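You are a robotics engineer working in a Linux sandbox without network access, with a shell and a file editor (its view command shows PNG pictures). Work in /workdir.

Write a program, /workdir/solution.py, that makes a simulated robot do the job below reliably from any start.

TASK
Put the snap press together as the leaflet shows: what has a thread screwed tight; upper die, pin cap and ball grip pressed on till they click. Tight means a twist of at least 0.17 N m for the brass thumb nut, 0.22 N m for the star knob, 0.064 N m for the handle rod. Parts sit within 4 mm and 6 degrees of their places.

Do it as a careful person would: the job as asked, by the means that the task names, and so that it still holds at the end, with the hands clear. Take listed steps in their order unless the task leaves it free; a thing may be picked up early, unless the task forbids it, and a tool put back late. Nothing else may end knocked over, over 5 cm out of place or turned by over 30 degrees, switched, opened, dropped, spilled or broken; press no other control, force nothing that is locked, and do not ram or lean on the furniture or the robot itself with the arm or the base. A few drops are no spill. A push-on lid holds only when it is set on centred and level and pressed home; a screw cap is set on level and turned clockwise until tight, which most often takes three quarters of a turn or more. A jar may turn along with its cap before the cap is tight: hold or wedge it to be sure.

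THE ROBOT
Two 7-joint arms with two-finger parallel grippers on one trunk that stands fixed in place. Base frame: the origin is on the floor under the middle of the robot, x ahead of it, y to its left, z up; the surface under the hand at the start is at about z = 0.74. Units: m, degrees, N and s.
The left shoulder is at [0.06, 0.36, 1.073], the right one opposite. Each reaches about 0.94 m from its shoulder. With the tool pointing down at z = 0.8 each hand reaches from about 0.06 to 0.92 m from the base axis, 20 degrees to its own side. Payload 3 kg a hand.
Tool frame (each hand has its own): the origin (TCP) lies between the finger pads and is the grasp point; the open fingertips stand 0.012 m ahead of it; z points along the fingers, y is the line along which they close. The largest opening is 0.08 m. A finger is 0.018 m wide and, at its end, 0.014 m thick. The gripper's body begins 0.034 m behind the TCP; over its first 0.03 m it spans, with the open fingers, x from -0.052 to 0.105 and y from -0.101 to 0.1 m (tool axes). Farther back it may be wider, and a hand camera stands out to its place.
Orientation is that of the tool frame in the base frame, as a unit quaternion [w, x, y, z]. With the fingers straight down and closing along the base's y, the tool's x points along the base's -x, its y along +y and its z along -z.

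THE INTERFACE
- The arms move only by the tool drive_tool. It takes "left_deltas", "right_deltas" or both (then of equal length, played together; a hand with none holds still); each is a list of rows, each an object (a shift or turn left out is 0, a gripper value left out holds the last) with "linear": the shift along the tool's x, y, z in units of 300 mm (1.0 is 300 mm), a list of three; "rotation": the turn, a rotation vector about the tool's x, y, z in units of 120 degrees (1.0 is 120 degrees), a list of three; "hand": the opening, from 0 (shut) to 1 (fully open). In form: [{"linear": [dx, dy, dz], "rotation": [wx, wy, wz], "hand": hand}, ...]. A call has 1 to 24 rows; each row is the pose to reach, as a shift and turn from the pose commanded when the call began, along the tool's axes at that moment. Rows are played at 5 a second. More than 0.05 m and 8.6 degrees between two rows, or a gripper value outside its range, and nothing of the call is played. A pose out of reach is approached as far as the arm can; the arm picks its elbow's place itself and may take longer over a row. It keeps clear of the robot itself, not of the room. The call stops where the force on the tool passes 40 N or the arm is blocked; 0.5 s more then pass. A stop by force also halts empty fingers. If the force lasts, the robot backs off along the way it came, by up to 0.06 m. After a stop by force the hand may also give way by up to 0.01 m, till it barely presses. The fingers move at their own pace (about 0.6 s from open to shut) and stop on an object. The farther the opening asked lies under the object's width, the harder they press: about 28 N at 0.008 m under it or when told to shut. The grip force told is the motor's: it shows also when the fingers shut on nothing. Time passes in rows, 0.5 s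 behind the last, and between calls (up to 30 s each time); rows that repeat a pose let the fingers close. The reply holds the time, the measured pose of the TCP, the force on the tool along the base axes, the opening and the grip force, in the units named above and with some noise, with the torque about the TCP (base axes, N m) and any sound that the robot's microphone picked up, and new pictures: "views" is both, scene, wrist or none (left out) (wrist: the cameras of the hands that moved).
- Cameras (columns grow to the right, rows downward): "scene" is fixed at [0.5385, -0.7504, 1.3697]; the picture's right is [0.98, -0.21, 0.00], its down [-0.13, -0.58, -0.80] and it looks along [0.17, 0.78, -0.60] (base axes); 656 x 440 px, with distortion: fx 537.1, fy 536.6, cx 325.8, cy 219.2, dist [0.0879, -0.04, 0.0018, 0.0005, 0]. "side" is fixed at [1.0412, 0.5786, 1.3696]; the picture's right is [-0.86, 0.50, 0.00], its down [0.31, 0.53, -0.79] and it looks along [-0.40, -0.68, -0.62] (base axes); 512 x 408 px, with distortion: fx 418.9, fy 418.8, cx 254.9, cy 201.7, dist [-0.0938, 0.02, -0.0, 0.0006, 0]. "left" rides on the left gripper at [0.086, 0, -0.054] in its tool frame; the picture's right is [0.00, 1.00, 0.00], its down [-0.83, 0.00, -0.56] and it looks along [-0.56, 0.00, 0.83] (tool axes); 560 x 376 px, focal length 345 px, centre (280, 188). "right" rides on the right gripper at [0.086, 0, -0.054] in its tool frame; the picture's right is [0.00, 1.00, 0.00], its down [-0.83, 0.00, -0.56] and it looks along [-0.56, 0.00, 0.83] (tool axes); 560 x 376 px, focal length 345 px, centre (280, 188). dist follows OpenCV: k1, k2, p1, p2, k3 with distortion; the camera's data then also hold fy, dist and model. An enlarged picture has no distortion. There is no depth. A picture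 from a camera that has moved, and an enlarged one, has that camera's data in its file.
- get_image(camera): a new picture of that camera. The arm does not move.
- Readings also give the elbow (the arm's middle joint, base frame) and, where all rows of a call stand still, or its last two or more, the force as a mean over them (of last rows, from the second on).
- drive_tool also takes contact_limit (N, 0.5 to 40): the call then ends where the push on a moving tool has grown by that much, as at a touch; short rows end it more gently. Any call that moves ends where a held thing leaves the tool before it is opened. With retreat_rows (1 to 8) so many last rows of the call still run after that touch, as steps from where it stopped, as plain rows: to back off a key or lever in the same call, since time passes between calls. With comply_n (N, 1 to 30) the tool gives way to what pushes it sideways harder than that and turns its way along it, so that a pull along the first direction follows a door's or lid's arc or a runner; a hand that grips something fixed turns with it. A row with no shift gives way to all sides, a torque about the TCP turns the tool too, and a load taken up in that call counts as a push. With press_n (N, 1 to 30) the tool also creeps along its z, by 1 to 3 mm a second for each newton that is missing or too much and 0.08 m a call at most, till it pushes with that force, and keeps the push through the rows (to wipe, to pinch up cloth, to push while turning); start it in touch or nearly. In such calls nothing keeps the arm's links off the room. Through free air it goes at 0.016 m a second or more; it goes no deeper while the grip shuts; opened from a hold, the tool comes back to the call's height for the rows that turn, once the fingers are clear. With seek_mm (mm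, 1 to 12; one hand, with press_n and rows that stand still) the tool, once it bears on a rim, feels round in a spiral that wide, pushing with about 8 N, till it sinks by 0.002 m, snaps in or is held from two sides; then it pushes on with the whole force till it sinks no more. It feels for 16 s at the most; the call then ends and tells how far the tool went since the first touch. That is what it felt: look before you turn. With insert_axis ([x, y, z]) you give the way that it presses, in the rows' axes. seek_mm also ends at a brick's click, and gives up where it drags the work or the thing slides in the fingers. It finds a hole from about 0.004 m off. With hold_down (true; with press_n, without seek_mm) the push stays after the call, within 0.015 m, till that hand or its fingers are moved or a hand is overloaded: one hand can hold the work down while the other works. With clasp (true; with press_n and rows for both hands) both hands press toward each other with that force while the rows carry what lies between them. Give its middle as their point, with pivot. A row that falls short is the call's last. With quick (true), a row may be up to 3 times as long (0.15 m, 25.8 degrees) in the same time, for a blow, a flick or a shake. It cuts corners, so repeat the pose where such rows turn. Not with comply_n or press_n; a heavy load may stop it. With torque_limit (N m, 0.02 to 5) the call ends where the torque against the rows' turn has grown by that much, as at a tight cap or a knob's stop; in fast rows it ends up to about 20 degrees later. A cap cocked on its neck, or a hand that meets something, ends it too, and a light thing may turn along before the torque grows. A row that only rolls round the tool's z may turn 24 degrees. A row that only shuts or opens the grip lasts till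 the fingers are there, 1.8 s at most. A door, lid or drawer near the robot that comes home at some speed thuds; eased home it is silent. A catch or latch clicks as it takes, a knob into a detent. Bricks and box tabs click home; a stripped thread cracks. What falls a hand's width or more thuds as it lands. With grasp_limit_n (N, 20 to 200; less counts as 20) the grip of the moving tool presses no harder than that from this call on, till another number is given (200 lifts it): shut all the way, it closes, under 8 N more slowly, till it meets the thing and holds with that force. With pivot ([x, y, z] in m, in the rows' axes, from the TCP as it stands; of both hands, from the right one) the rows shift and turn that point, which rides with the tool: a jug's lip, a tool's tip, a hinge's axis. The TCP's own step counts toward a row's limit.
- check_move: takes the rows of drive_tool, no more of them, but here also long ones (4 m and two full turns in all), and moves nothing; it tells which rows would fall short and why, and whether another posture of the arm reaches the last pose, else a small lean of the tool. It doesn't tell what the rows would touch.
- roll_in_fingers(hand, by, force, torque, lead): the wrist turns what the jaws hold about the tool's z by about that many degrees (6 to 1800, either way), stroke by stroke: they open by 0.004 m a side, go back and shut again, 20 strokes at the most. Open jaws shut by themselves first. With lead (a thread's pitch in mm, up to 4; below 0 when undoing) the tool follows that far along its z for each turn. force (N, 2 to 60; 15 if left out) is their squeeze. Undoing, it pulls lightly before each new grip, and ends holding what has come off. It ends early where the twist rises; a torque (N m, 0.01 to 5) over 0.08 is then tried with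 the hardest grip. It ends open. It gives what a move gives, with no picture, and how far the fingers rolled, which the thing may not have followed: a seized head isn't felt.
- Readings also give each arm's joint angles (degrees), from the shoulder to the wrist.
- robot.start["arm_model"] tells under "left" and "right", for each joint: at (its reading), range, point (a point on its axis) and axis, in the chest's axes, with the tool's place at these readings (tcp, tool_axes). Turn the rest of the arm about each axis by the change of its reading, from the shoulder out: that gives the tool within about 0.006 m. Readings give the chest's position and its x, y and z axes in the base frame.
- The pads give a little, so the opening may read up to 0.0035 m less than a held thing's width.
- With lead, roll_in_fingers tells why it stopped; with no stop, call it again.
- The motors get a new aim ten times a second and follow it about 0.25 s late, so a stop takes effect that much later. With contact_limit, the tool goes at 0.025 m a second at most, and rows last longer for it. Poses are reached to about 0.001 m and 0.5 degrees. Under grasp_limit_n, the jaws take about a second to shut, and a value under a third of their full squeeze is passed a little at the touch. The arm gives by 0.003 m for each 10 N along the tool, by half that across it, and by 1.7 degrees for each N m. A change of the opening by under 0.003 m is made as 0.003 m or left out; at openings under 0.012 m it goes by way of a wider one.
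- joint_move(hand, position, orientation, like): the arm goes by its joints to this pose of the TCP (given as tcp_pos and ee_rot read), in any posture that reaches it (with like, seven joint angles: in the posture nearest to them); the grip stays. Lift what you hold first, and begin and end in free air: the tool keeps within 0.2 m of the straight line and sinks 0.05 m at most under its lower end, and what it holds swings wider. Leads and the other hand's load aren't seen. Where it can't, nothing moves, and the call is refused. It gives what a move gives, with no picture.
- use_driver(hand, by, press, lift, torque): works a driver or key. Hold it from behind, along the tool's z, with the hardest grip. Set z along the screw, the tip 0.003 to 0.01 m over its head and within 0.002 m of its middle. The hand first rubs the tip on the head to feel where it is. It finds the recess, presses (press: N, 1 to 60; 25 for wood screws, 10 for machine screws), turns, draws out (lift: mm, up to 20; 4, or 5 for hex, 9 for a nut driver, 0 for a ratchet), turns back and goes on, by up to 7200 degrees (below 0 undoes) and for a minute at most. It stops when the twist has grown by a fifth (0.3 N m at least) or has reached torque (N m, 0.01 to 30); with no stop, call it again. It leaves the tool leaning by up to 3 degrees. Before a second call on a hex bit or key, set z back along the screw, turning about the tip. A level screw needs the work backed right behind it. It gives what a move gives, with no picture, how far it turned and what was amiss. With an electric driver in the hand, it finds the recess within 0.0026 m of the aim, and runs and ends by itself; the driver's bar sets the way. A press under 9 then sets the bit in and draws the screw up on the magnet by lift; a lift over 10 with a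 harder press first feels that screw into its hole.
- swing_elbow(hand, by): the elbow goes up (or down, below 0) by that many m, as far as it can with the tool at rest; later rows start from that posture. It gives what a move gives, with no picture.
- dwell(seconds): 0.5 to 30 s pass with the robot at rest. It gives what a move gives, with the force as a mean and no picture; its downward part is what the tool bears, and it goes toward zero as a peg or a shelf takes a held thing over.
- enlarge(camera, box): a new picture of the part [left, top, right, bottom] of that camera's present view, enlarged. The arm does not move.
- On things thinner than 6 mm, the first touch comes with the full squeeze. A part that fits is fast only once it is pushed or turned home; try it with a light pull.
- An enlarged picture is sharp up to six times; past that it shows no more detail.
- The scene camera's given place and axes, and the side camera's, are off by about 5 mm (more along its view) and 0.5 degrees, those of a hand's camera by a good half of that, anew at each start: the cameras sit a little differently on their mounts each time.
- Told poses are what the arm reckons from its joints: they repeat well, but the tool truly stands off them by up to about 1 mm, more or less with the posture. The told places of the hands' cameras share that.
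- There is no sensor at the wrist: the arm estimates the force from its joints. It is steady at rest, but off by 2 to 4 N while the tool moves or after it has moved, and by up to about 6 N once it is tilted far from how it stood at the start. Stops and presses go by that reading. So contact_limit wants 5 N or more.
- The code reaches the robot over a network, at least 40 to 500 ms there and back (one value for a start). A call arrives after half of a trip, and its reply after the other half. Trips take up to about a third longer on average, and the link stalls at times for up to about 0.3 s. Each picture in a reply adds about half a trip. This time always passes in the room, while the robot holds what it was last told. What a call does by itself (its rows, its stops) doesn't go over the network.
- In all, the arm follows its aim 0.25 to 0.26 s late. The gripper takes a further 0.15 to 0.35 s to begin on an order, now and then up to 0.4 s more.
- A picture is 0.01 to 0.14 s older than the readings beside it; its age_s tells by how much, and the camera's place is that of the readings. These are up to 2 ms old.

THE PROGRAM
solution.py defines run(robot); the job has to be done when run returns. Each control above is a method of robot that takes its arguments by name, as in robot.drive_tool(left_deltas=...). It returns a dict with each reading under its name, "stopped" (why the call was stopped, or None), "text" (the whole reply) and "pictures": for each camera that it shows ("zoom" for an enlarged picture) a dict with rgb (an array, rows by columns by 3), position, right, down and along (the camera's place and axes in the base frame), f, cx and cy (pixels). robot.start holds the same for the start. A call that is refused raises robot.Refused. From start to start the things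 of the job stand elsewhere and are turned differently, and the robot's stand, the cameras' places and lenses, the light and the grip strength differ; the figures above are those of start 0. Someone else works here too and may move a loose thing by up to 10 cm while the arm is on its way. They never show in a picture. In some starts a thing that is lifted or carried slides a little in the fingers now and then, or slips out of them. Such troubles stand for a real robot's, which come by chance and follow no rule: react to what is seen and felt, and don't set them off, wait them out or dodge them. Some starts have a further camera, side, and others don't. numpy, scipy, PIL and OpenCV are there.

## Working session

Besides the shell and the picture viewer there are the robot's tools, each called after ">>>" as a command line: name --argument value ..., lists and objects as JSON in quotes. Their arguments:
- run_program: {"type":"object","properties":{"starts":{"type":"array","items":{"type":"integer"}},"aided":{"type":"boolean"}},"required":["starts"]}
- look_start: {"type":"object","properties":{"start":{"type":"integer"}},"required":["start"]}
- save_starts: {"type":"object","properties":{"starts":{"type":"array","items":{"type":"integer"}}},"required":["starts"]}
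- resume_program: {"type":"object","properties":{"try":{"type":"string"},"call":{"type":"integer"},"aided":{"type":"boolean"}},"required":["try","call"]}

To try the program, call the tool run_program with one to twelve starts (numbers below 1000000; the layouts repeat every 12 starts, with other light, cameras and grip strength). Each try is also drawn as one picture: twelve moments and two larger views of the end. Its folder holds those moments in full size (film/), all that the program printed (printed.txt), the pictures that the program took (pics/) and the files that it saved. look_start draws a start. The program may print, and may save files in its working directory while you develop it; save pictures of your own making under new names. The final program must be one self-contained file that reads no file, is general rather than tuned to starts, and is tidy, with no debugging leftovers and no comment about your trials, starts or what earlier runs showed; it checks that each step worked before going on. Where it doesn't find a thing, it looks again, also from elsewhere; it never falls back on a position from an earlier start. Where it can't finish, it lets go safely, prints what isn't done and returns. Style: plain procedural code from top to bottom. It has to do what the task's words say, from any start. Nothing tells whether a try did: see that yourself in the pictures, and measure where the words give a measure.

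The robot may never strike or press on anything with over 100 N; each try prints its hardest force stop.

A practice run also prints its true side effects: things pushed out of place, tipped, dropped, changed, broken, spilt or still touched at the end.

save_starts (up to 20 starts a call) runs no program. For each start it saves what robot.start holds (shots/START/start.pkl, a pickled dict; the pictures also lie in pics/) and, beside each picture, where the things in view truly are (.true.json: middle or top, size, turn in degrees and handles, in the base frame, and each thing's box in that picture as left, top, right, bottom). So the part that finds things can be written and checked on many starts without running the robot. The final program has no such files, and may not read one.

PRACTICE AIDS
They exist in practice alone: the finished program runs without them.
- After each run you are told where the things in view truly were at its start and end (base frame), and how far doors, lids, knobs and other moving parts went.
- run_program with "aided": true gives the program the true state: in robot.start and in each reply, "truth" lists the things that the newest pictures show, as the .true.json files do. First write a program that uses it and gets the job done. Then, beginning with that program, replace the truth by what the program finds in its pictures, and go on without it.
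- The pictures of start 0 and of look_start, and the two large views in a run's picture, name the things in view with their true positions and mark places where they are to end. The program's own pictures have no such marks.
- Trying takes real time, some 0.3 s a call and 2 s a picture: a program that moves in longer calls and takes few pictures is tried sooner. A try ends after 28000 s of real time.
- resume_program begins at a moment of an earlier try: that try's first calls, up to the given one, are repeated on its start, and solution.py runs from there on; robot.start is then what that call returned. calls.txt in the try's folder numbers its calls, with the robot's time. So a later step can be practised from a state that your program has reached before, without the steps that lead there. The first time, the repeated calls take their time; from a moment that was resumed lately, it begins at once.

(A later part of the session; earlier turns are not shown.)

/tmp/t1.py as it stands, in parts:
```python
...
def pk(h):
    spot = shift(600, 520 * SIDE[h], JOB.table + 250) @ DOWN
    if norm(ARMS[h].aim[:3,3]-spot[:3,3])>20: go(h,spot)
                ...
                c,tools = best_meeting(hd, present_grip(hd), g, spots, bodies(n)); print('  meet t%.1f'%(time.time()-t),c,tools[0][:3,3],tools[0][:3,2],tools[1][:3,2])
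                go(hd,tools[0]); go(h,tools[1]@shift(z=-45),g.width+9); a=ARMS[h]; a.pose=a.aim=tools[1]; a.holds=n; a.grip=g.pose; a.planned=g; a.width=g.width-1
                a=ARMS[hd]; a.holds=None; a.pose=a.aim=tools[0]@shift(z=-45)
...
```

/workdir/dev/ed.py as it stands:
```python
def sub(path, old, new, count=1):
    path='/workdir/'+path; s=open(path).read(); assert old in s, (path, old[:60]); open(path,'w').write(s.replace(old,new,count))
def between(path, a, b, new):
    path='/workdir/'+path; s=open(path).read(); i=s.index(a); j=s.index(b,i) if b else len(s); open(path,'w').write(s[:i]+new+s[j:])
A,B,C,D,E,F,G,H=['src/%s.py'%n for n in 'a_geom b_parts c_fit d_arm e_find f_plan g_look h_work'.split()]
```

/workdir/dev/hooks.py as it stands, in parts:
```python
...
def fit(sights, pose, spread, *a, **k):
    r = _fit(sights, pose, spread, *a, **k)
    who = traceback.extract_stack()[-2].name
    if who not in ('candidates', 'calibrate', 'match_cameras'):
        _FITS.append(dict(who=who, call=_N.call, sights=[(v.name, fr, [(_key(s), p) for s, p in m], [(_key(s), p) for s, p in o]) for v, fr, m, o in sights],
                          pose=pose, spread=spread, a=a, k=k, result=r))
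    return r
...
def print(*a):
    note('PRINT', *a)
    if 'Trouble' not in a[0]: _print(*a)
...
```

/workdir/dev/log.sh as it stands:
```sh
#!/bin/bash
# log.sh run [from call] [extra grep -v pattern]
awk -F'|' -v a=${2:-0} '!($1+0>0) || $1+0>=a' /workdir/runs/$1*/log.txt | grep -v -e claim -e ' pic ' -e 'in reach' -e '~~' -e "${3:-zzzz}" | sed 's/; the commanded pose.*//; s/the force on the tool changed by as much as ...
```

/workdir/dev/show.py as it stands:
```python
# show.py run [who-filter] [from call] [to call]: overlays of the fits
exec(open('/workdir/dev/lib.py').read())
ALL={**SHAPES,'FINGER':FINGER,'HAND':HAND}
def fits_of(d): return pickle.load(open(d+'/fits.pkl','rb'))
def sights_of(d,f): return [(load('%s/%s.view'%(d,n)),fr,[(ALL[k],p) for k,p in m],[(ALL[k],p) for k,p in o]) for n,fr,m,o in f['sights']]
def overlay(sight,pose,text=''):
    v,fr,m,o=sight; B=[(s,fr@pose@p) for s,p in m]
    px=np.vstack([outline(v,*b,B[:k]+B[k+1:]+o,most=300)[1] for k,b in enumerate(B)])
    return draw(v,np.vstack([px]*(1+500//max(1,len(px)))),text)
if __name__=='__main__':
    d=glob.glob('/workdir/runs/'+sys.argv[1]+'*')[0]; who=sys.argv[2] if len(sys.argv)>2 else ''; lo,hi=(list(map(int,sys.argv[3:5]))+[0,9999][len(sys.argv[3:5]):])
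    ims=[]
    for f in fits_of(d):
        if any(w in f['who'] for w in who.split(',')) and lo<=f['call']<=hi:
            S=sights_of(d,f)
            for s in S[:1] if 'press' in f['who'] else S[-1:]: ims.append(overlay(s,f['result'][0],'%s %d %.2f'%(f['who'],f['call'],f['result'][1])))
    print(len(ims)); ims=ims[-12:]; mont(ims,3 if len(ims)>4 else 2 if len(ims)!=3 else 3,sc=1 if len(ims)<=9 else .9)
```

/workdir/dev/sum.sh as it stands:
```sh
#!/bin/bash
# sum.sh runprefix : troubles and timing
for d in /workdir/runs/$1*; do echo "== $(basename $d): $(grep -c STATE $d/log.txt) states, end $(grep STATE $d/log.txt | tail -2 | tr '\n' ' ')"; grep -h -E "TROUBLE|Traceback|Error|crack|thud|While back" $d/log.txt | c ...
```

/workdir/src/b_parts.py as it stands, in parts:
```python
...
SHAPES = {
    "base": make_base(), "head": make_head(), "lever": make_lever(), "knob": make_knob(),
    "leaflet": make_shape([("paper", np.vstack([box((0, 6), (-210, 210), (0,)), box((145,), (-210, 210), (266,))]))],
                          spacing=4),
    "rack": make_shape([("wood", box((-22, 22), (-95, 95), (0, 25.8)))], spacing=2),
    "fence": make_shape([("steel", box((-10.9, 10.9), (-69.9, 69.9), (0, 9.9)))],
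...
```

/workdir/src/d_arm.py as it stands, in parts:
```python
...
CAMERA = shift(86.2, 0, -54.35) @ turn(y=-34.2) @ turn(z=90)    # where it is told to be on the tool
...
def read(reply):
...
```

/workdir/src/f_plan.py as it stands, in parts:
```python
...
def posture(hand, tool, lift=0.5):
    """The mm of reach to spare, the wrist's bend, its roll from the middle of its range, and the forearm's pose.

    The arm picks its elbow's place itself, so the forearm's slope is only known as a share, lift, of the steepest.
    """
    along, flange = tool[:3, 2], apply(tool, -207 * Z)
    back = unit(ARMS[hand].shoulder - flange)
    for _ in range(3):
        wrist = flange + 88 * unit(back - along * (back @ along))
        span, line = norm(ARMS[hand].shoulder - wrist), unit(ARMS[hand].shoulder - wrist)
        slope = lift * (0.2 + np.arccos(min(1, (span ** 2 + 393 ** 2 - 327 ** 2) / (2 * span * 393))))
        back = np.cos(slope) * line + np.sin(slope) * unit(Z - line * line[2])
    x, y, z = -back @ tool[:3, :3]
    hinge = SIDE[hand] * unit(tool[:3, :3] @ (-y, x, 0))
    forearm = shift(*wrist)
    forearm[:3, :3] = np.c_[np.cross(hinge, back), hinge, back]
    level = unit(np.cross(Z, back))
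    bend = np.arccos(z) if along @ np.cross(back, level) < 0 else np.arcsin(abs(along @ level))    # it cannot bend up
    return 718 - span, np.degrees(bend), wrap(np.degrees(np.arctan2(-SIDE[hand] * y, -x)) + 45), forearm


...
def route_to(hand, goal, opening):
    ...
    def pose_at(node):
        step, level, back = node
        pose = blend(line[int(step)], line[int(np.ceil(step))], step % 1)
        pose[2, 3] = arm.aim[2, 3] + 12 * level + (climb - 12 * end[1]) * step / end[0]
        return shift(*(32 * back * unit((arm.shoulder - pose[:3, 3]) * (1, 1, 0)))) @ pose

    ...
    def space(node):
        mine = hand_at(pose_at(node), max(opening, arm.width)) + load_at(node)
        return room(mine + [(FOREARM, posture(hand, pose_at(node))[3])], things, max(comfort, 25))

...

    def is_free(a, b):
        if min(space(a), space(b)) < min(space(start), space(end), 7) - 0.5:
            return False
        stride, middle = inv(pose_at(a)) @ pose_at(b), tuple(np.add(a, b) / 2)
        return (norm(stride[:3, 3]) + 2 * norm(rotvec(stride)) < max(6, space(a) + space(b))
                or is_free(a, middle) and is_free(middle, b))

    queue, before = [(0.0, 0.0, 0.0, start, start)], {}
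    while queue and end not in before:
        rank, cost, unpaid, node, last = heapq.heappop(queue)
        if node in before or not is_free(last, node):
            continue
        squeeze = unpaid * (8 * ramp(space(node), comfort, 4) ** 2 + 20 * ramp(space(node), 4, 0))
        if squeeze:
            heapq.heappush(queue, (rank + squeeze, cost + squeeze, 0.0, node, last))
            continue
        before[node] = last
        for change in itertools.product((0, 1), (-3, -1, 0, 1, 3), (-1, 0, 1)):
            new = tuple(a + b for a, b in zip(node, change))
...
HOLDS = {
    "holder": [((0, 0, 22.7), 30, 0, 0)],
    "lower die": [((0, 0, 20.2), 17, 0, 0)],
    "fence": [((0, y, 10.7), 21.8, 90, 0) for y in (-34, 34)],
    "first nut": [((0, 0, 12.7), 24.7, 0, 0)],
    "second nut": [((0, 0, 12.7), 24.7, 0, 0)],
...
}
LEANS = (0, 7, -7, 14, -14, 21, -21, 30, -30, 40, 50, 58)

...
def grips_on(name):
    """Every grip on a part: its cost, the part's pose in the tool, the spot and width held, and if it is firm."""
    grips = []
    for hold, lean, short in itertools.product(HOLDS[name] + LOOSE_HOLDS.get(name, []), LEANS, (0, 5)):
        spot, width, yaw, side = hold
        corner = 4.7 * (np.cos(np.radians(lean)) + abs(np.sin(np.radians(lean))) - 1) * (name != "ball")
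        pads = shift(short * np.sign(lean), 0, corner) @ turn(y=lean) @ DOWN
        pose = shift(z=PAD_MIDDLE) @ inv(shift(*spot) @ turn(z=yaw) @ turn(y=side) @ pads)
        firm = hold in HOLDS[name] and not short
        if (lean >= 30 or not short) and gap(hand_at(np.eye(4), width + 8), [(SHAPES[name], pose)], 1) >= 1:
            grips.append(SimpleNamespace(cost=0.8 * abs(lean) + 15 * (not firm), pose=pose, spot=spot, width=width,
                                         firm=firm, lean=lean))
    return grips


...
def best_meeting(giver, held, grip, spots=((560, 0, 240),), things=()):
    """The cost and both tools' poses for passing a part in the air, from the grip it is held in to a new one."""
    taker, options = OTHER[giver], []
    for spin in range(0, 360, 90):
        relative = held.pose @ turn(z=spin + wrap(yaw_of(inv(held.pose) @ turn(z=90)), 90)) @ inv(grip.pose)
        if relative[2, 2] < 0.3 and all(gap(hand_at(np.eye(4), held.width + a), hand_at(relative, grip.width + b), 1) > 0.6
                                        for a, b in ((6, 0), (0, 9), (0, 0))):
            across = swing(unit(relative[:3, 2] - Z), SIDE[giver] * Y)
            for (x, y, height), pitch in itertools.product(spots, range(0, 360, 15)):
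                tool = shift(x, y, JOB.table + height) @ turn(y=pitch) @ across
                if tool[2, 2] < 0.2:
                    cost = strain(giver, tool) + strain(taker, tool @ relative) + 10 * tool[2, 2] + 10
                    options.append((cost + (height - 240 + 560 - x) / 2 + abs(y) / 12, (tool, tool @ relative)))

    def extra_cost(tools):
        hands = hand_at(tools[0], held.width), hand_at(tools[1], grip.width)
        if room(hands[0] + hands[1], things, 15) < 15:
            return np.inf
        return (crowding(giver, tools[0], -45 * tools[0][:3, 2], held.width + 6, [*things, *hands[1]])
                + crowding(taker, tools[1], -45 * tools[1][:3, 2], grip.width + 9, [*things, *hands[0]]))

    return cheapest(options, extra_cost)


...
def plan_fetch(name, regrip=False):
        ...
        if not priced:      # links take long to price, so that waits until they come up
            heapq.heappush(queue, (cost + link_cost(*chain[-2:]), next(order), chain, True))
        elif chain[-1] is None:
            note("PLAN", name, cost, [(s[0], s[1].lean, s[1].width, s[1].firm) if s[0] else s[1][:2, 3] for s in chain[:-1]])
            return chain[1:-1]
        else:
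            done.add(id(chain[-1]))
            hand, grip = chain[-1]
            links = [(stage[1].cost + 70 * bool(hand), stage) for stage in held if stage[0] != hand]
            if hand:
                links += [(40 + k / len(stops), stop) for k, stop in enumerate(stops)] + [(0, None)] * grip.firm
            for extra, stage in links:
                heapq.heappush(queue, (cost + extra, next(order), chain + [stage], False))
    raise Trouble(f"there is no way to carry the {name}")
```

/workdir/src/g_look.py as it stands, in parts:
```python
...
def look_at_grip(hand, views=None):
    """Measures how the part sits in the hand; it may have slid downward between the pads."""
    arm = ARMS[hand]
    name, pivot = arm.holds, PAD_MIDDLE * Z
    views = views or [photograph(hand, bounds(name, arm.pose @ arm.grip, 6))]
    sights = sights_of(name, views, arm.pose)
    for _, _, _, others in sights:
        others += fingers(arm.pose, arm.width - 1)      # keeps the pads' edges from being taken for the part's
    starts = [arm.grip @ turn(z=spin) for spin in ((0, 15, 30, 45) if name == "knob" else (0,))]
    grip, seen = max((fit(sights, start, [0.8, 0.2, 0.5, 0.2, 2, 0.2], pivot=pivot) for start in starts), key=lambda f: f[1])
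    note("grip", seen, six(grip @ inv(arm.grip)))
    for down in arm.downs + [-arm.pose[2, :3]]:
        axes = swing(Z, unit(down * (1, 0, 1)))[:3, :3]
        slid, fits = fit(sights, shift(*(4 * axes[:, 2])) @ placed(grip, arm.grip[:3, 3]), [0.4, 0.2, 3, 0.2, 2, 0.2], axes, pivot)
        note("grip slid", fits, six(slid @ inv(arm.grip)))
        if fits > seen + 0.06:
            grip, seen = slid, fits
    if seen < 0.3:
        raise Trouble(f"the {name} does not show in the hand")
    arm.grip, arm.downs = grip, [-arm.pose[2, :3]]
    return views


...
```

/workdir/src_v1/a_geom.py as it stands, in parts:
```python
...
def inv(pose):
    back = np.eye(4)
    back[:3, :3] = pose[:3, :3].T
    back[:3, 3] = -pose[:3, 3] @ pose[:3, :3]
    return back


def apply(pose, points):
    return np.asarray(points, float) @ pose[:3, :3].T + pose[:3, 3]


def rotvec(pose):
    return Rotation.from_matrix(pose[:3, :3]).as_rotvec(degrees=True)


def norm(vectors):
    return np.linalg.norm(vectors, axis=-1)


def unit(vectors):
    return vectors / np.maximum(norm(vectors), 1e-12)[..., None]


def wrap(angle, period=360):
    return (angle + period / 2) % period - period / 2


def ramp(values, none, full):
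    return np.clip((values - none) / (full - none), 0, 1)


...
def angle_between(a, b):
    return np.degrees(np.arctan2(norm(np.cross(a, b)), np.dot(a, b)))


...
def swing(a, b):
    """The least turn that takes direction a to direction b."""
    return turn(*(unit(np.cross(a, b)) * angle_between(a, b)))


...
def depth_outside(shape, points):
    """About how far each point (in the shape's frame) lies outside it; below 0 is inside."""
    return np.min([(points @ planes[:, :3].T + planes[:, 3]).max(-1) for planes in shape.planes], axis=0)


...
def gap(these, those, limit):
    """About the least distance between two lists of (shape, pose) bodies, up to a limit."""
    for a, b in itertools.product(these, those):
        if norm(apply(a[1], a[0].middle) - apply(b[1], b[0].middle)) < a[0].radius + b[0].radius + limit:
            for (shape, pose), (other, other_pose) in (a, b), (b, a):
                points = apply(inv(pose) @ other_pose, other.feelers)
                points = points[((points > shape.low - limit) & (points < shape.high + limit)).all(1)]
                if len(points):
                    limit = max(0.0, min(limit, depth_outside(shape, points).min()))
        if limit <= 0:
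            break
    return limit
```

```bash
cd /workdir; dev/sum.sh 032; dev/log.sh 032 0 "close_in\|slid\|PRINT\|press \|PRESS\|touch" | head -70
```

```text
== 032_start123: 7 states, end 908|1906 STATE ball 912|1916 STATE end 
642|1361 TROUBLE the pin does not go in
665|1400 TROUBLE the pin does not go in
867|1827 TROUBLE the left hand has no clear way
410|0 PLAN upper die 287.72 ([ 814.85 -161.92] (right 0 13 False) (left -21 7 False) (right -7 13 True))
414|980 elbow left [-38.  14.  23. 118.  -7.  50. -11.] [-16.  13.   0. 117.   0.  50. -16.] [-17.  13.   1. 118.  -0.  50. -16.]
416|984 elbow right [ 18.  62.  -5.  57.   5.  61. -46.] [ 15.  61.   0.  57.  -0.  61. -45.] 
417|984 take upper die 0.74 [ 815.95 -160.33  755.84   -0.     -0.     14.5 ] [ 1.1   1.58 -0.16 -0.   -0.    0.  ]
420|990 gripped 11.70 13 [-1.5  1.6  1. ]
421|992 meet at [640. 100. 860.] [ 0.18  0.98 -0.03] [ 0.18 -0.98 -0.03]
424|1003 elbow right [ 12.  52.  12.  88.  34.  31. -42.] [ 22.  51.   0.  87.  47.  35. -49.] [ 22.  51.  -1.  87.  47.  35. -49.]
428|1008 elbow right [ 12.  49.  17.  93.  74.  31. -56.] [ 26.  47.   0.  94.  87.  39. -59.] [ 24.  48.   2.  92.  85.  38. -58.]
432|1014 elbow right [ 11.  47.  18. 104. 114.  62. -59.] [ 27.  44.   0. 106. 123.  71. -55.] [ 26.  45.   2. 106. 122.  70. -56.]
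434|1016 elbow right [ 26.  48.   2.  98. 122.  67. -53.] [ 28.  48.   0.  99. 123.  68. -52.] 
438|1022 elbow left [-22.  24.  16. 122.  37.  40. -31.] [ -7.  23.   0. 121.  45.  44. -36.] [ -8.  24.   1. 121.  45.  43. -36.]
441|1026 elbow left [-15.  31.  15. 119.  79.  60. -49.] [ -2.  30.   0. 119.  84.  65. -50.] [ -3.  30.   1. 118.  84.  65. -50.]
443|1029 elbow left [ -8.  41.   7. 115.  95.  81. -56.] [ -1.  40.   0. 115.  98.  84. -55.] 
444|1029 grip 0.78 [-0.12  0.2   0.04  0.18  0.17  0.  ]
445|1029 meeting 0.43 [ 0.11 -0.11  1.04  0.18 -0.21 -0.08]
445|1029 both 0.68 [-0.04 -0.01  0.02  0.13  0.05 -0.  ]
448|1034 gripped 5.40 7 [0.6 1.1 2.5]
450|1038 meet at [ 640. -100.  820.] [ 0.24 -0.79 -0.57] [ 0.24  0.79 -0.57]
452|1042 elbow right [ 23.  17. -11. 120.  79.  52. -32.] [ 13.  16.   0. 121.  77.  50. -32.] 
456|1047 elbow right [ 23.  11. -25. 123.  42.  51. -24.] [ -1.  10.   0. 123.  37.  49. -20.] [ -0.  10.  -1. 123.  37.  48. -20.]
458|1050 elbow right [ -4.  13. -12. 118.   4.  50. -19.] [-16.  13.   0. 117.   0.  50. -16.] 
461|1061 elbow left [  31.   47.    7.   94.  104.   28. -162.] [  36.   46.    0.   96.  110.   32. -164.] 
463|1063 elbow right [ -3.  21.  -1. 124.  38.  35.  -6.] [ -5.  21.   0. 124.  37.  36.  -5.] 
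466|1067 elbow right [ -6.  29.  13. 122.  71.  34.   1.] [  6.  28.   0. 122.  76.  39.  -1.] [  5.  28.   1. 121.  76.  39.  -0.]
468|1070 elbow right [  4.  32.   8. 119.  92.  43.   9.] [ 11.  31.   0. 120.  95.  47.   8.] 
469|1070 grip 0.75 [ 0.09 -0.04  0.47 -0.08 -0.1   0.03]
470|1070 meeting 0.51 [-0.65  0.55  0.81 -0.14  1.18 -0.25]
470|1070 both 0.70 [ 0.16 -0.03 -0.1  -0.08 -0.22  0.02]
473|1076 gripped 11.60 13 [-0.9  0.5  0.4]
475|1079 seating upper die [ 0.99 -0.02 -0.12] [ 0.12 -0.    0.99]
477|1084 elbow left [  26.   18.   -2.  119.   69.   33. -110.] [  23.   17.    0.  120.   70.   33. -111.] 
481|1090 elbow left [ 22.  10. -16. 125.  37.  42. -64.] [  5.   9.   0. 125.  33.  42. -61.] [  8.   9.  -2. 126.  34.  41. -62.]
485|1095 elbow left [  2.  13. -19. 118.   5.  50. -19.] [-16.  12.   0. 117.  -0.  50. -16.] [-14.  13.  -2. 118.   0.  50. -16.]
487|1102 elbow right [ 28.  41.  -0. 107.  61.  23.  11.] [ 27.  41.   0. 108.  63.  22.   8.] 
490|1106 elbow right [ 40.  44. -12. 103.  38.  28.  19.] [ 29.  42.   0. 104.  23.  25.  28.] [ 29.  42.   1. 104.  23.  25.  29.]
493|1111 elbow right [ 40.  44.  -8. 106.  -6.  19.  11.] [ 32.  44.   0. 105. -21.  21.  21.] [ 32.  44.  -0. 105. -21.  20.  21.]
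497|1116 elbow right [ 42.  45. -12. 104. -40.  11.  14.] [ 32.  44.   0. 104. -63.  16.  32.] [ 27.  45.   4. 101. -62.  19.  26.]
499|1119 elbow right [ 41.  41.  -8. 100. -94.  22.  18.] [  34.   40.    0.  103. -102.   26.   23.] 
503|1128 elbow right [  61.   57.  -18.   90. -114.   53.  -22.] [  46.   55.    0.   92. -124.   62.  -27.] [  47.   55.   -1.   92. -124.   62.  -27.]
505|1128 grip 0.69 [ 0.63 -0.29 -0.74  0.01 -0.03 -0.02]
507|1133 elbow right [  45.   58.   -2.   86. -124.   58.  -29.] [  44.   58.    0.   86. -125.   59.  -29.] 
507|1133 hold ram 0 [-0.  0. -1.] [-1.    0.01  0.  ]
509|1139 elbow left [15. 32.  9. 92. -6. 56. 25.] [22. 31.  0. 92.  0. 57. 22.] 
514|1145 gripped 24.00 25 [-1.2  1.   2. ]
529|1161   > drive_tool {} heard: snap
530|1162 eased [0.12 0.69 1.6 ] [-6.7 -0.6 -4.9]
536|1174 elbow left [-15.  13.  -1. 118.   0.  50. -16.] [-16.  12.   0. 117.   0.  50. -16.] 
538|1174 SEATED upper die (0.87 0.85 0.27 0.29) [ 0.17 -0.19 -0.56  0.05  0.03 -0.  ]
538|1174 STATE upper die
538|1174 PLAN lever 4.86 ([618.62 348.58] (left 0 16 True))
540|1181 elbow right [ 18.  21.   6. 114. -74.  19.   0.] [ 25.  20.   0. 118. -79.  18.   8.] 
543|1185 elbow right [  8.  17.  14. 120. -39.  22.  -5.] [ 22.  16.   0. 121. -32.  20.  -9.] [ 21.  16.   1. 121. -32.  20. -10.]
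545|1189 elbow right [ -6.  13. -10. 118.   3.  50. -18.] [-16.  12.   0. 117.  -0.  50. -16.] 
547|1193 elbow left [ -3.  27.   4. 126.  -3.  27.  -6.] [  1.  27.   0. 126.  -0.  28.  -8.] 
548|1193 take lever 0.81 [618.59 348.48 739.72   0.     0.    -9.18] [-0.04 -0.1  -0.28  0.    0.    0.17]
551|1198 gripped 15.80 16 [-1.3  1.8  0.8]
552|1200 seating lever [-0.  0. -1.] [-1.    0.01  0.  ]
555|1215 elbow left [20. 32.  3. 89. -2. 59. 22.] [22. 32.  0. 89. -0. 59. 21.] 
557|1215 grip 0.87 [ 0.28  0.2  -0.78 -0.07  0.71  0.08]
566|1228 SEATED lever (0.75 0.75 0.36 0.38 0.32 0.24 0.23 0.27 0.37) [ 0.12 -0.29  0.21  0.02 -0.52  0.12]
566|1228 STATE lever
566|1228 PLAN pin 238.85 ([ 826.12 -205.48] (right 50 8 False) (left 58 16 True))
568|1245 elbow left [ -7.  13.  -9. 118.   3.  49. -18.] [-16.  12.   0. 117.   0.  50. -16.] 
573|1253 elbow right [ 22.  38. -20. 112.  -4.  14.  27.] [  1.  36.   0. 110. -37.  18.  51.] [  2.  36.  -2. 110. -35.  18.  49.]
577|1258 elbow right [ 28.  52. -19.  87. -44.  22.  89.] [ 14.  50.   0.  86. -66.  30. 100.] [ 14.  51.  -1.  84. -64.  30.  98.]
578|1258 take pin 0.74 [ 827.74 -204.34  744.13   -0.     -0.     14.5 ] [ 1.62  1.14  0.13 -0.    0.   -0.  ]
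581|1264 gripped 7.00 8 [-0.4  0.6  3.7]
582|1266 meet at [ 640. -100.  820.] [ 0.13  0.75 -0.64] [ 0.13 -0.75 -0.64]
586|1272 elbow right [  3.  50.  15.  89. -46.  36.  63.] [ 16.  48.   0.  91. -29.  31.  54.] [ 15.  48.   1.  91. -30.  30.  55.]
590|1277 elbow right [ -4.  47.  24.  98. -17.  37.  13.] [18. 43.  0. 98. 11. 36. -4.] [18. 43. -0. 98. 11. 36. -4.]
```

```bash
cd /workdir && sed -i "s/-e '~~'/-e '~~' -e ' elbow ' -e PRINT -e 'grip slid'/" dev/log.sh; dev/log.sh 032 592 "close_in\|PRESS\|touch" | cut -c1-150 | head -70;  python3 dev/show.py 032_start123 look_at_grip,check_seated 600 760
```

```text
608|1302 grip 0.68 [ 0.13 -0.13 -0.1   0.01  1.19  0.01]
609|1302 meeting 0.29 [-1.23  0.74  0.21  0.15 -0.78 -0.08]
609|1302 both 0.32 [-1.79  0.05  2.52  0.09 -0.39 -0.07]
612|1308 gripped 14.60 16 [-0.3  2.   0.5]
614|1311 seating pin [-0.37 -0.52 -0.77] [-0.21  0.85 -0.48]
629|1339 press base 0.55 [-0.52 -0.83  0.5 ] [-0.03 -0.17  0.06]
629|1339 press head 0.48 [ 0.32 -0.39 -0.34] [ 0.   -0.    0.48]
629|1339 grip 0.75 [-0.85 -0.07 -0.35  0.    1.89  0.  ]
632|1345   > drive_tool {'contact_limit': 7} stopped in row 5 (left hand): touch
632|1345 slide [ 0.58 47.02 -0.24] [0.  3.9 0.4]
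634|1348 slide [ 1.58 46.72  1.26] [-1.6  7.4  0. ]
635|1350   > drive_tool {'contact_limit': 7} stopped in row 3 (left hand): touch
635|1350 slide [ 1.38 46.42  1.26] [0.9 4.2 1.2]
637|1353   > drive_tool {'contact_limit': 7} stopped in row 5 (left hand): touch
637|1353 slide [ 0.08 46.62 -1.64] [0.  3.4 0.4]
639|1357   > drive_tool {'contact_limit': 7} stopped in row 5 (left hand): touch
639|1357 slide [ 1.48 46.52 -0.44] [-1.1  4.4 -0.2]
641|1360 slide [-0.12 46.12 -0.04] [-1.1 10.2 -0.1]
642|1361   > drive_tool {'contact_limit': 7} stopped in row 3 (left hand): touch
642|1361 slide [-0.32 45.82  0.06] [ 0.8  4.2 -0.9]
642|1361 TROUBLE the pin does not go in
645|1365 PLAN pin 17.54 ((left None 15.60 True))
645|1365 seating pin [ 0.07 -0.56 -0.83] [ 0.06  0.83 -0.56]
650|1376 press base 0.58 [0.16 0.01 0.3 ] [ 0.12 -0.22  0.13]
650|1376 press head 0.47 [ 0.1  -0.41  0.01] [ 0.   -0.    0.83]
650|1376 grip 0.75 [-0.65  0.27 -0.43 -0.    1.97 -0.01]
653|1381 slide [ 0.16 46.14  0.68] [-0.3  8.8  1.2]
654|1383   > drive_tool {'contact_limit': 7} stopped in row 3 (left hand): touch
654|1383 slide [ 0.26 46.04  0.48] [ 0.2  5.1 -0.3]
656|1386 slide [ 0.16 45.94  1.28] [-1.4  9.   0.1]
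657|1387   > drive_tool {'contact_limit': 7} stopped in row 3 (left hand): touch
657|1387 slide [-0.14 45.44  1.68] [1.1 3.8 0.8]
659|1391   > drive_tool {'contact_limit': 7} stopped in row 5 (left hand): touch
659|1391 slide [ 0.06 45.74 -1.22] [-2.2  2.9  0.3]
661|1394 slide [ 1.16 45.64  0.68] [-1.8  5.  -1.8]
662|1396   > drive_tool {'contact_limit': 7} stopped in row 3 (left hand): touch
662|1396 slide [ 1.16 45.64  0.78] [-1.5  2.3 -1.2]
664|1399 slide [-0.64 45.64  0.58] [-2.   6.3 -0.7]
665|1400   > drive_tool {'contact_limit': 7} stopped in row 3 (left hand): touch
665|1400 slide [-0.44 45.54  0.88] [1.4 1.  1.2]
665|1400 TROUBLE the pin does not go in
668|1404 PLAN pin 187.41 ((left None 15.60 False) (right 0 8 False) (left 0 16 True))
668|1404 meet at [ 640. -200.  820.] [-0.18 -0.71 -0.68] [-0.18  0.71 -0.68]
681|1444 grip 0.88 [-0.04 -0.26 -0.32  0.01  0.08  0.03]
682|1444 meeting 0.33 [ 0.29  0.73 -0.35  0.08  0.54  0.43]
682|1444 both 0.44 [ 0.38  0.   -0.36  0.1   1.08  0.14]
685|1450 gripped 6.60 8 [-1.3  0.7 -2.8]
687|1454 meet at [ 640. -100.  820.] [-0.    0.71 -0.71] [ 0.   -0.71 -0.71]
690|1462 travel again [-0.27  0.41 -1.25]
705|1488 grip 0.46 [ 0.74 -0.3  -1.31  0.01 -0.21 -0.12]
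706|1488 meeting 0.46 [-0.73 -0.11  0.56 -0.07  0.41 -0.84]
706|1488 both 0.60 [ 0.22  0.01 -0.22 -0.01  0.11 -0.04]
709|1494 gripped 14.60 16 [-0.8  3.3  0.1]
711|1498 seating pin [ 0.01 -1.   -0.  ] [-0.97 -0.01 -0.26]
723|1525 press base 0.59 [-0.2  -0.84  0.11] [ 0.15 -0.32  1.07]
723|1525 press head 0.49 [0.07 0.06 0.  ] [ 0.   -0.    0.06]
723|1525 grip 0.69 [-0.23  0.05  1.08  0.67 -0.06  0.  ]
726|1531 slide [-1.03 43.48 -0.27] [-2.5  1.   0.9]
727|1534 slide [-0.53  2.68 -0.27] [1.7 2.5 1.4]
728|1536   > drive_tool {'contact_limit': 7} stopped in row 6 (left hand): touch
728|1536 slide [-0.03  1.08 -0.07] [0.7 3.  1.6]
732|1540 press base 0.55 [-0.26  0.69  0.29] [ 0.12 -0.33 -0.05]
732|1540 press head 0.48 [ 0.05  0.03 -0.1 ] [ 0.   -0.   -0.08]
732|1540 SEATED pin (0.71 0.71 0.67 0.25 0.10 0.04 0.06 0.07 0.08 0.06 0.07 0.08 0.12) [-0.5   0.04  1.18 -0.52  0.2   0.  ]
732|1540 STATE pin
732|1540 PLAN cap 19.94 ([ 546.53 -116.38] (right 0 16 True))
743|1562 travel again [-1.44 -0.23  0.8 ]
746|1564 take cap 0.66 [ 548.12 -116.14  740.4     0.     -0.      0.  ] [ 1.59  0.23  0.4   0.   -0.   -0.  ]
749|1570 gripped 14.80 16 [-1.3  0.3  0.6]
750|1571 seating cap [-0.02  1.    0.  ] [-0.94 -0.02 -0.34]
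25
```

View /workdir/pics/m1.png

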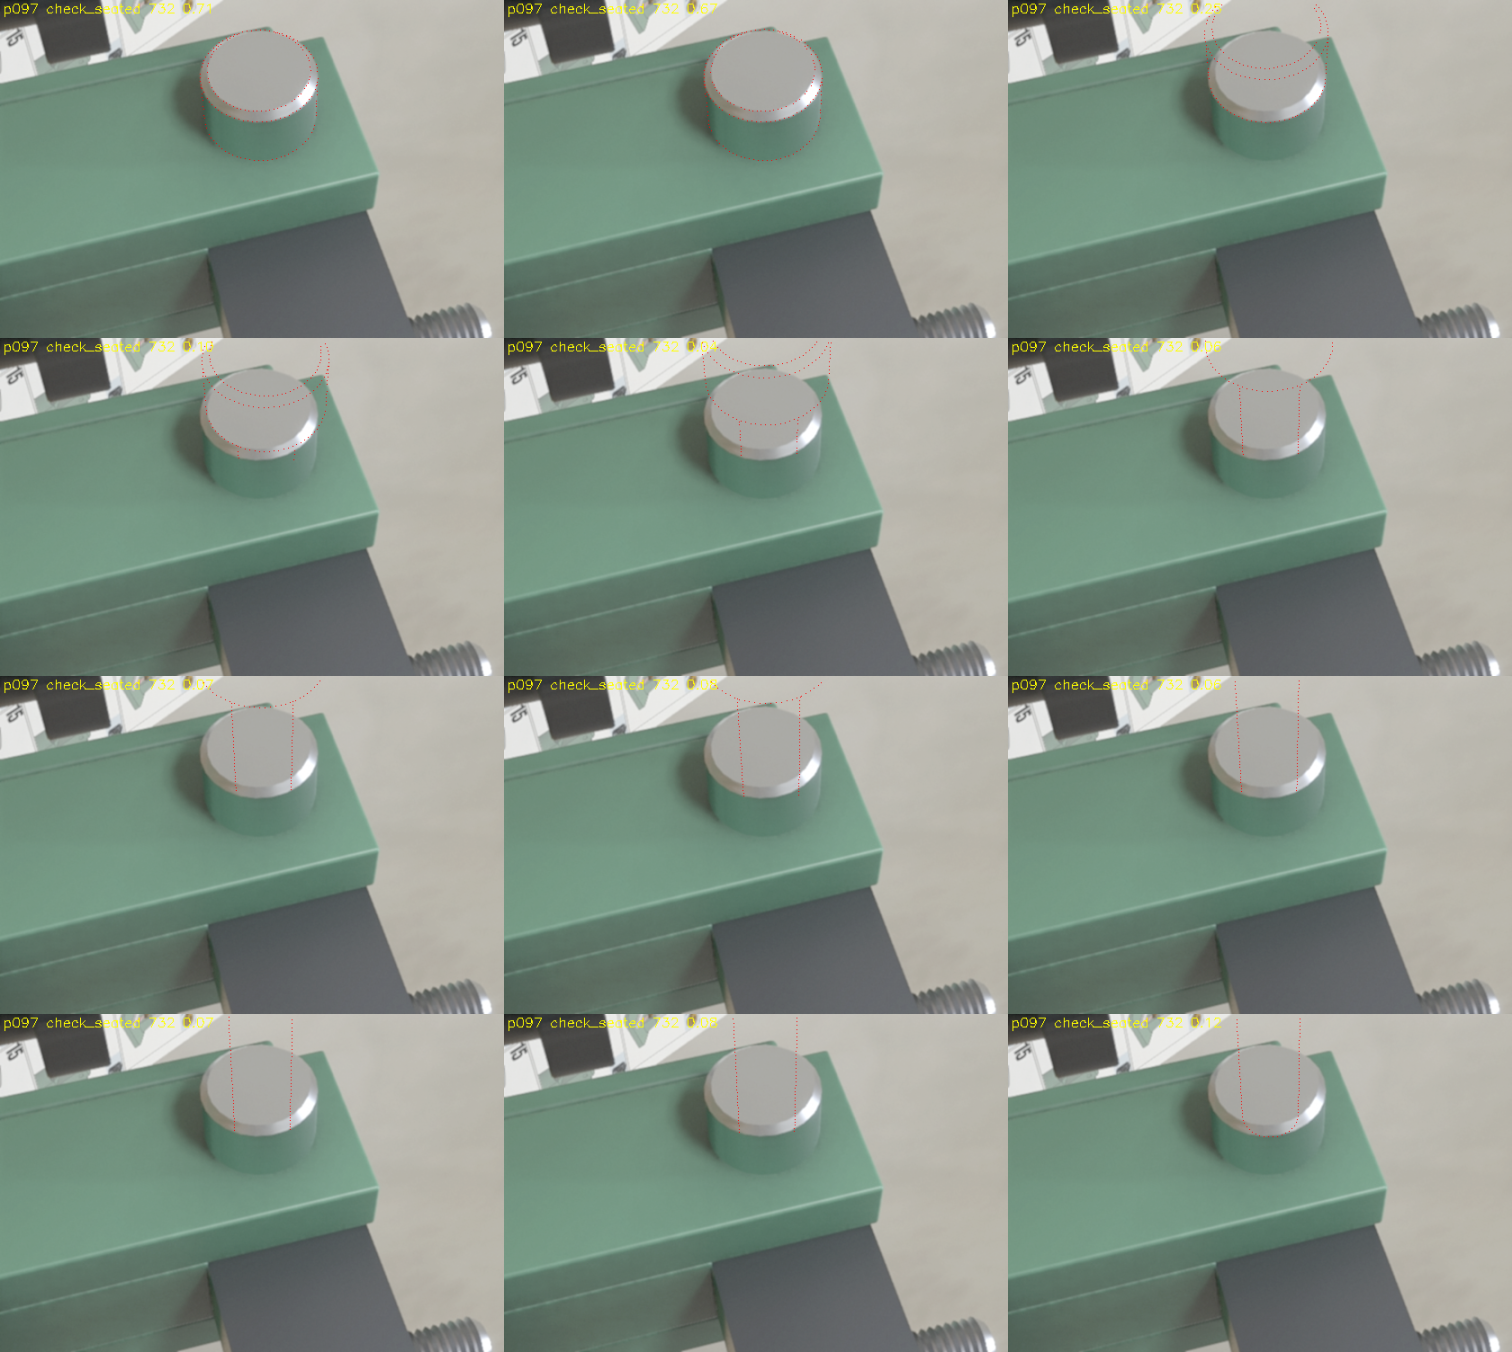

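```bash
cd /workdir && dev/log.sh 032 751 "close_in\|touch" | grep -v "press \(base\|head\)" | awk '!/PRESS/ || NR%3==0' | cut -c1-140 | head -60; grep -h "^86[4-9]|.*route" runs/032*/log.txt | cut -c1-300
```

```text
761|1593 hold pin 0 [ 0.02 -1.   -0.  ] [-0.97 -0.02 -0.26]
774|1611 gripped 14.60 16 [-1.   0.6  1.5]
776|1611 press pin 0.42 [ 0.39  0.29 -0.28] [-0.   -0.    0.06]
776|1611 grip 0.76 [-2.26  0.3   1.38  0.09  1.88 -0.  ]
779|1617 slide [-0.12 -6.29  0.1 ] [-0.2  1.1 -0.7]
780|1618 slide [ 0.58 -2.69  0.2 ] [-1.2  0.  -1.8]
781|1619 slide [-0.02 -1.29  0.4 ] [-0.8  0.1 -1. ]
783|1621 PRESS 3.00 [ 0.08 -0.59  0.3 ] [-1.5 -2.8 -1.2] [-1.3  2.3  2. ] ()
786|1624 PRESS 7.50 [ 0.58 -0.59 -0.  ] [-2.7 -5.  -1.1] [-2.   5.9  3.1] ()
789|1627 PRESS 12.00 [ 1.08 -0.29 -0.1 ] [-2.9 -8.2 -0.4] [-3.5  8.2  3.5] ()
790|1628   > drive_tool {} heard: snap
791|1630 eased [-0.22  0.71  0.4 ] [ 1.3  4.6 -2.9]
805|1646 press pin 0.00 [0. 0. 0.] [0. 0. 0.]
805|1646 SEATED cap (0.64 0.64 0.58 0.16) [-0.08 -0.04 -0.42 -0.15 -1.24 -0.  ]
805|1646 STATE cap
805|1646 PLAN rod 45.19 ([ 838.63 -253.89] (right -14 14 True))
816|1664 take rod 0.63 [ 839.93 -252.55  744.03   -0.     -0.     14.5 ] [ 1.3   1.34  0.03 -0.   -0.    0.  ]
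819|1670 gripped 13.30 14 [-0.2  0.   1.6]
820|1673 seating rod [-0.05  0.24 -0.97] [ 0.18 -0.95 -0.24]
825|1688 press lever 0.67 [-0.33  0.33 -0.65] [ 0.   -0.    0.34]
825|1688 grip 0.82 [ 0.38 -0.12  0.15  0.12 -0.06 -0.01]
828|1695 slide [0.37 0.31 0.77] [-1.3  1.7  0.7]
829|1696 slide [ 0.07  0.61 -0.13] [-2.5  0.6  6. ]
852|1800   > drive_tool {'torque_limit': 0.0704} stopped in row 3 (right hand): the torque grew by the amount asked
855|1804   > drive_tool {'torque_limit': 0.0704} stopped in row 4 (right hand): the torque grew by the amount asked
858|1809   > drive_tool {'torque_limit': 0.0704} stopped in row 4 (right hand): the torque grew by the amount asked
859|1810 tight rod 130 2600
862|1812 press lever 0.76 [ 0.15 -0.    0.11] [ 0.   -0.    0.11]
862|1812 SEATED rod (0.74 0.74 0.49 0.46 0.42) [-0.17  0.17 -0.1  -0.77  0.61  0.  ]
862|1812 STATE rod
862|1812 PLAN ball 14.69 ([709.71 -34.12] (left 7 32 True))
865|1825 travel again [ 0.89  0.8  -2.2 ]
867|1827 TROUBLE the left hand has no clear way
869|1841 PLAN ball 15.34 ([709.71 -34.12] (right -7 32 True))
874|1850 take ball 0.77 [709.66 -34.26 740.36  -0.     0.    -0.  ] [-0.05 -0.14  0.36 -0.    0.   -0.  ]
877|1857 gripped 30.80 32 [-1.8 -0.5  1.2]
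878|1858 seating ball [ 0.1   0.07 -0.99] [-0.81 -0.58 -0.12]
885|1878 press lever 0.51 [-0.2  -0.08  0.19] [-0.   -0.    0.46]
885|1878 press rod 0.52 [ 0.03  0.05 -0.04] [-0.   -0.   -0.02]
885|1878 grip 0.74 [-0.38 -0.13  0.63 -0.    0.32  0.  ]
888|1885 slide [-0.22 -0.12  9.33] [ 0.9 -0.4  0.2]
889|1886 slide [-0.12  0.08  3.13] [-0.9  0.4  0.2]
890|1888 slide [-0.12 -0.12  1.83] [0.7 0.4 1.7]
892|1890 PRESS 3.00 [-0.12 -0.02  1.63] [0.1 0.2 5.6] [-1.8  0.5  1.2] ()
895|1893 PRESS 7.50 [-0.02  0.38  1.53] [-0.2 -0.1  8.4] [-1.7  0.6  1.2] ()
898|1896 PRESS 12.00 [-0.12  0.78  1.23] [-1.  -0.1 12.2] [-1.7  0.6  1.2] ()
901|1899 PRESS 16.50 [0.08 1.08 1.13] [-3.3 -0.6 16. ] [-1.7  0.6  1.2] ()
903|1901   > drive_tool {} heard: snap
903|1901 PRESS 19.50 [-0.02  0.88  0.33] [-1.9  0.5 18.7] [-1.8  0.6  1.2] ()
904|1903 eased [-0.22  0.28  0.73] [ 0.4  1.6 -1. ]
908|1906 press lever 0.65 [-0.5  -0.33  0.04] [-0.   -0.   -0.73]
908|1906 press rod 0.75 [0.2  0.17 0.04] [-0.   -0.    0.01]
908|1906 SEATED ball (0.76 0.75 0.75 0.13 0.07) [ 0.13  0.45  0.12 -0.01  0.2   0.  ]
908|1906 STATE ball
912|1916 STATE end
869|1841 ~~route 15 17 ((0 0 0 35) (1 -3 0 35) (2 -6 0 35) (3 -9 0 35) (4 -12 0 35) (5 -13 0 35) (6 -14 0 35) (7 -14 0 35) (8 -14 0 35) (9 -14 0 35) (10 -14 0 35) (11 -14 0 35) (12 -14 0 32) (13 -13 0 35) (13 -14 0 23))
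```

```bash
cd /workdir && python3 - <<'EOF'
exec(open('/workdir/dev/ed.py').read())
sub(F,'firm = hold in HOLDS[name] and not short','firm = hold in HOLDS[name] and not short and abs(lean) <= 30')
sub(F,'if relative[2, 2] < 0.3 and','if relative[2, 2] < 0.4 and')
sub(G,'''    grip, seen = max((fit(sights, start, [0.8, 0.2, 0.5, 0.2, 2, 0.2], pivot=pivot) for start in starts), key=lambda f: f[1])
''','''    spread = [0.7, 0.2, 0.6 if SHAPES[name].radius > 28 else 0.08, 0.2, 2, 0.2]     # a small part's distance does not show
    axes = swing(Z, unit(pivot - CAMERA[:3, 3]))[:3, :3]
    grip, seen = max((fit(sights, start, spread, axes, pivot) for start in starts), key=lambda found: found[1])
''')
EOF
OMP_NUM_THREADS=1 python3 -m cProfile -s tottime /tmp/t1.py 3 "first nut,ram,upper die,pin,cap" | grep -v "^   [lr] t0" | head -48 | cut -c1-150
```

```text
first nut t16.0 l-14
   l t1.0 n50 e210 min 33 ends 35 30 
   l t2.0 n164 e408 min 13 ends 13 7 
ram t15.0 l0*>r-7
   l t4.7 n38 e1572 min 0 ends 0 15 
  meet t4.7 -80.76348513218888 [640. 100. 860.] [ 0.06 -1.   -0.02] [ 0.06  1.   -0.02]
   l t4.5 n713 e1196 min 11 ends 15 18 
   r t6.8 n1194 e1712 min 12 ends 17 8 
upper die t18.5 r-7*>l-21*>r-7
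  meet t4.7 -81.55407083858182 [ 640. -100.  860.] [ 0.23  0.97 -0.06] [ 0.23 -0.97 -0.06]
   r t3.7 n838 e1231 min 13 ends 15 18 
   l t1.1 n67 e233 min 21 ends 35 19 
  meet t0.8 -88.14883313210264 [ 640. -200.  820.] [ 0.09 -0.79 -0.61] [ 0.09  0.79 -0.61]
   l t90.6 n1306 e24460 min 0 ends 18 0 
   r t4.7 n21 e2258 min 0 ends 0 30 
   r t18.1 n2820 e5239 min 11 ends 25 3 
pin t32.1 r50*>l50*>r0*>l0
   r t1.0 n46 e226 min 27 ends 23 15 
  meet t0.8 -95.24680871872121 [ 640. -100.  820.] [ 0.18  0.71 -0.68] [ 0.18 -0.71 -0.68]
  meet t2.5 -89.37167967384404 [ 640. -200.  820.] [-0.18 -0.71 -0.68] [-0.18  0.71 -0.68]
   l t119.0 n924 e49138 min 0 ends 16 0 
   r t45.2 n695 e25347 min 0 ends 0 8 
  meet t2.8 -105.91235926062497 [ 640. -100.  820.] [-0.    0.71 -0.71] [ 0.   -0.71 -0.71]
   r t92.1 n767 e44796 min 0 ends 23 0 
   l t25.9 n304 e7541 min 0 ends 0 11 
   l t6.7 n1015 e1787 min 10 ends 16 7 
cap t5.4 r0
   r t5.5 n1329 e1705 min 7 ends 15 7 
         423162640 function calls (422770794 primitive calls) in 547.153 seconds

   Ordered by: internal time

   ncalls  tottime  percall  cumtime  percall filename:lineno(function)
 30135535   94.410    0.000   94.410    0.000 {method 'reduce' of 'numpy.ufunc' objects}
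 20730426   68.925    0.000   72.339    0.000 a_geom.py:40(apply)
   249680   61.348    0.000  297.314    0.001 a_geom.py:166(gap)
 15537477   47.165    0.000   77.688    0.000 _linalg.py:2623(norm)
   352971   24.023    0.000  126.774    0.000 f_plan.py:5(posture)
   776961   23.975    0.000   61.377    0.000 a_geom.py:127(depth_outside)
  1122098   15.600    0.000   51.256    0.000 numeric.py:1556(cross)
   571552   13.356    0.000   46.014    0.000 a_geom.py:44(rotvec)
  6746622   12.737    0.000   19.767    0.000 numeric.py:1420(normalize_axis_tuple)
  4496170   11.475    0.000   38.187    0.000 a_geom.py:52(unit)
 15537477   11.304    0.000   90.676    0.000 a_geom.py:48(norm)
  2916540   11.140    0.000   17.745    0.000 a_geom.py:33(inv)
   571554   10.469    0.000   20.790    0.000 numeric.py:2373(isclose)
  5369937    8.692    0.000   12.021    0.000 _twodim_base_impl.py:176(eye)
  3366458    8.688    0.000   32.312    0.000 numeric.py:1482(moveaxis)
```

```bash
cd /workdir && python3 - <<'EOF'
exec(open('/workdir/dev/ed.py').read())
sub(A,'return Rotation.from_matrix(pose[:3, :3]).as_rotvec(degrees=True)','return np.degrees(cv2.Rodrigues(pose[:3, :3])[0][:, 0])')
sub(A,'return np.linalg.norm(vectors, axis=-1)','return np.sqrt(np.vecdot(vectors, vectors))')
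sub(A,'''    return np.degrees(np.arctan2(norm(np.cross(a, b)), np.dot(a, b)))''','''    return np.degrees(np.arctan2(norm(cross(a, b)), np.dot(a, b)))''')
sub(A,'unit(np.cross(a, b)) * angle','unit(cross(a, b)) * angle')
sub(A,'''def wrap(''','''def cross(a, b):
    return np.array([a[1] * b[2] - a[2] * b[1], a[2] * b[0] - a[0] * b[2], a[0] * b[1] - a[1] * b[0]])


def wrap(''')
sub(A,'return np.clip((values - none) / (full - none), 0, 1)','return np.minimum(np.maximum((values - none) / (full - none), 0), 1)')
sub(A,'return np.min([(points @ planes[:, :3].T + planes[:, 3]).max(-1) for planes in shape.planes], axis=0)',
 'return np.min([(planes[:, :3] @ np.atleast_2d(points).T + planes[:, 3:]).max(0) for planes in shape.planes], axis=0)')
between(A,'    for a, b in itertools.product(these, those):','','''    if not those:
        return limit
    mine, others = (np.array([[*apply(pose, shape.middle), shape.radius] for shape, pose in side]) for side in (these, those))
    apart = norm(mine[:, None, :3] - others[:, :3]) - mine[:, 3:] - others[:, 3]
    for i, j in zip(*np.nonzero(apart < limit)):
        for (shape, pose), (other, other_pose) in (these[i], those[j]), (those[j], these[i]):
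            relative = inv(pose) @ other_pose
            reach = shape.high - shape.middle + limit
            if (abs(apply(relative, other.middle) - shape.middle) > reach + abs(relative[:3, :3]) @ (other.high - other.middle)).any():
                break
            points = relative[:3, :3] @ other.feelers.T + relative[:3, 3:]
            points = points.T[(abs(points - shape.middle[:, None]) < reach[:, None]).all(0)]
            if len(points):
                limit = max(0.0, min(limit, depth_outside(shape, points).min()))
        if limit <= 0:
            break
    return limit
''')
s=open('/workdir/'+F).read().replace('np.cross','cross'); open('/workdir/'+F,'w').write(s)
sub(H,'np.cross','cross')
sub(F,'abs(lean) <= 30','lean <= 30')
sub(F,'30, -30, 40, 50, 58)','30, -30, 40, -40, 50, -50, 58)')
sub(F,'70 * bool(hand)','130 * bool(hand)')
sub(F,'''    def is_free(a, b):
        if min(space(a), space(b)) < min(space(start), space(end), 7) - 0.5:
            return False
        stride, middle = inv(pose_at(a)) @ pose_at(b), tuple(np.add(a, b) / 2)
        return (norm(stride[:3, 3]) + 2 * norm(rotvec(stride)) < max(6, space(a) + space(b))
                or is_free(a, middle) and is_free(middle, b))

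    queue, before = [(0.0, 0.0, 0.0, start, start)], {}
''','''    def is_free(a, b, least):
        stride, middle = inv(pose_at(a)) @ pose_at(b), tuple(np.add(a, b) / 2)
        return space(b) > least and (norm(stride[:3, 3]) + 2 * norm(rotvec(stride)) < max(6, space(a) + space(b))
                                     or is_free(a, middle, least) and is_free(middle, b, least))

    queue, before = [(0.0, 0.0, 0.0, start, start)] if space(end) > 0.5 else [], {}
''')
sub(F,'not is_free(last, node):','not is_free(last, node, min(space(last), space(end), 7) - 0.5):')
EOF
python3 -c "import numpy; print(numpy.__version__)"
sed -i 's/                go(hd,tools\[0\]); go/                pk(h); go(hd,tools[0]); go/; s/600, 520/620, 520/g; s/table + 250/table + 230/g' /tmp/t1.py; cp /tmp/t1.py dev/route.py
OMP_NUM_THREADS=1 python3 -m cProfile -s tottime /tmp/t1.py 3 "first nut,ram,upper die,pin,cap" | grep -v "^   [lr] t0" | head -36 | cut -c1-150
```

```text
2.3.5
first nut t4.6 l-14
ram t8.3 l0*>r-7
   l t2.2 n38 e1449 min 0 ends 0 15 
  meet t2.2 -80.76348513218888 [640. 100. 860.] [ 0.06 -1.   -0.02] [ 0.06  1.   -0.02]
   l t1.8 n713 e1196 min 11 ends 15 18 
   r t2.7 n1194 e1712 min 12 ends 17 8 
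upper die t11.1 r-7*>l-21*>r-7
  meet t2.2 -81.55407083858182 [ 640. -100.  860.] [ 0.23  0.97 -0.06] [ 0.23 -0.97 -0.06]
   r t1.3 n838 e1233 min 13 ends 15 18 
  meet t0.4 -88.14883313210264 [ 640. -200.  820.] [ 0.09 -0.79 -0.61] [ 0.09  0.79 -0.61]
   r t7.0 n2820 e5238 min 11 ends 25 3 
pin t11.0 r50*>l-40
  meet t0.8 -76.00650435603085 [ 640. -100.  820.] [-0.13  0.64 -0.75] [-0.13 -0.64 -0.75]
   l t2.5 n623 e1565 min 17 ends 35 14 
   l t2.6 n1019 e1790 min 12 ends 25 7 
cap t3.4 r0
   r t2.1 n1329 e1704 min 7 ends 15 7 
         46467400 function calls (46421963 primitive calls) in 75.096 seconds

   Ordered by: internal time

   ncalls  tottime  percall  cumtime  percall filename:lineno(function)
   172678   10.193    0.000   26.088    0.000 f_plan.py:5(posture)
    70432    7.002    0.000   24.942    0.000 a_geom.py:170(gap)
  3005758    5.463    0.000    5.463    0.000 a_geom.py:48(norm)
  2173572    5.460    0.000    9.364    0.000 a_geom.py:52(unit)
    96478    4.798    0.000    8.470    0.000 a_geom.py:131(depth_outside)
  2520645    4.534    0.000    4.534    0.000 {method 'reduce' of 'numpy.ufunc' objects}
  1661380    4.162    0.000    4.458    0.000 a_geom.py:40(apply)
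   172836    2.683    0.000    3.774    0.000 _index_tricks_impl.py:344(__getitem__)
   275494    1.945    0.000    1.945    0.000 {Rodrigues}
   466354    1.796    0.000    2.845    0.000 a_geom.py:33(inv)
  1096952    1.762    0.000    2.428    0.000 _twodim_base_impl.py:176(eye)
     1141    1.559    0.001    5.746    0.005 c_fit.py:24(hidden)
   208320    1.490    0.000    4.501    0.000 a_geom.py:174(<genexpr>)
       23    1.490    0.065   25.238    1.097 f_plan.py:107(route_to)
```

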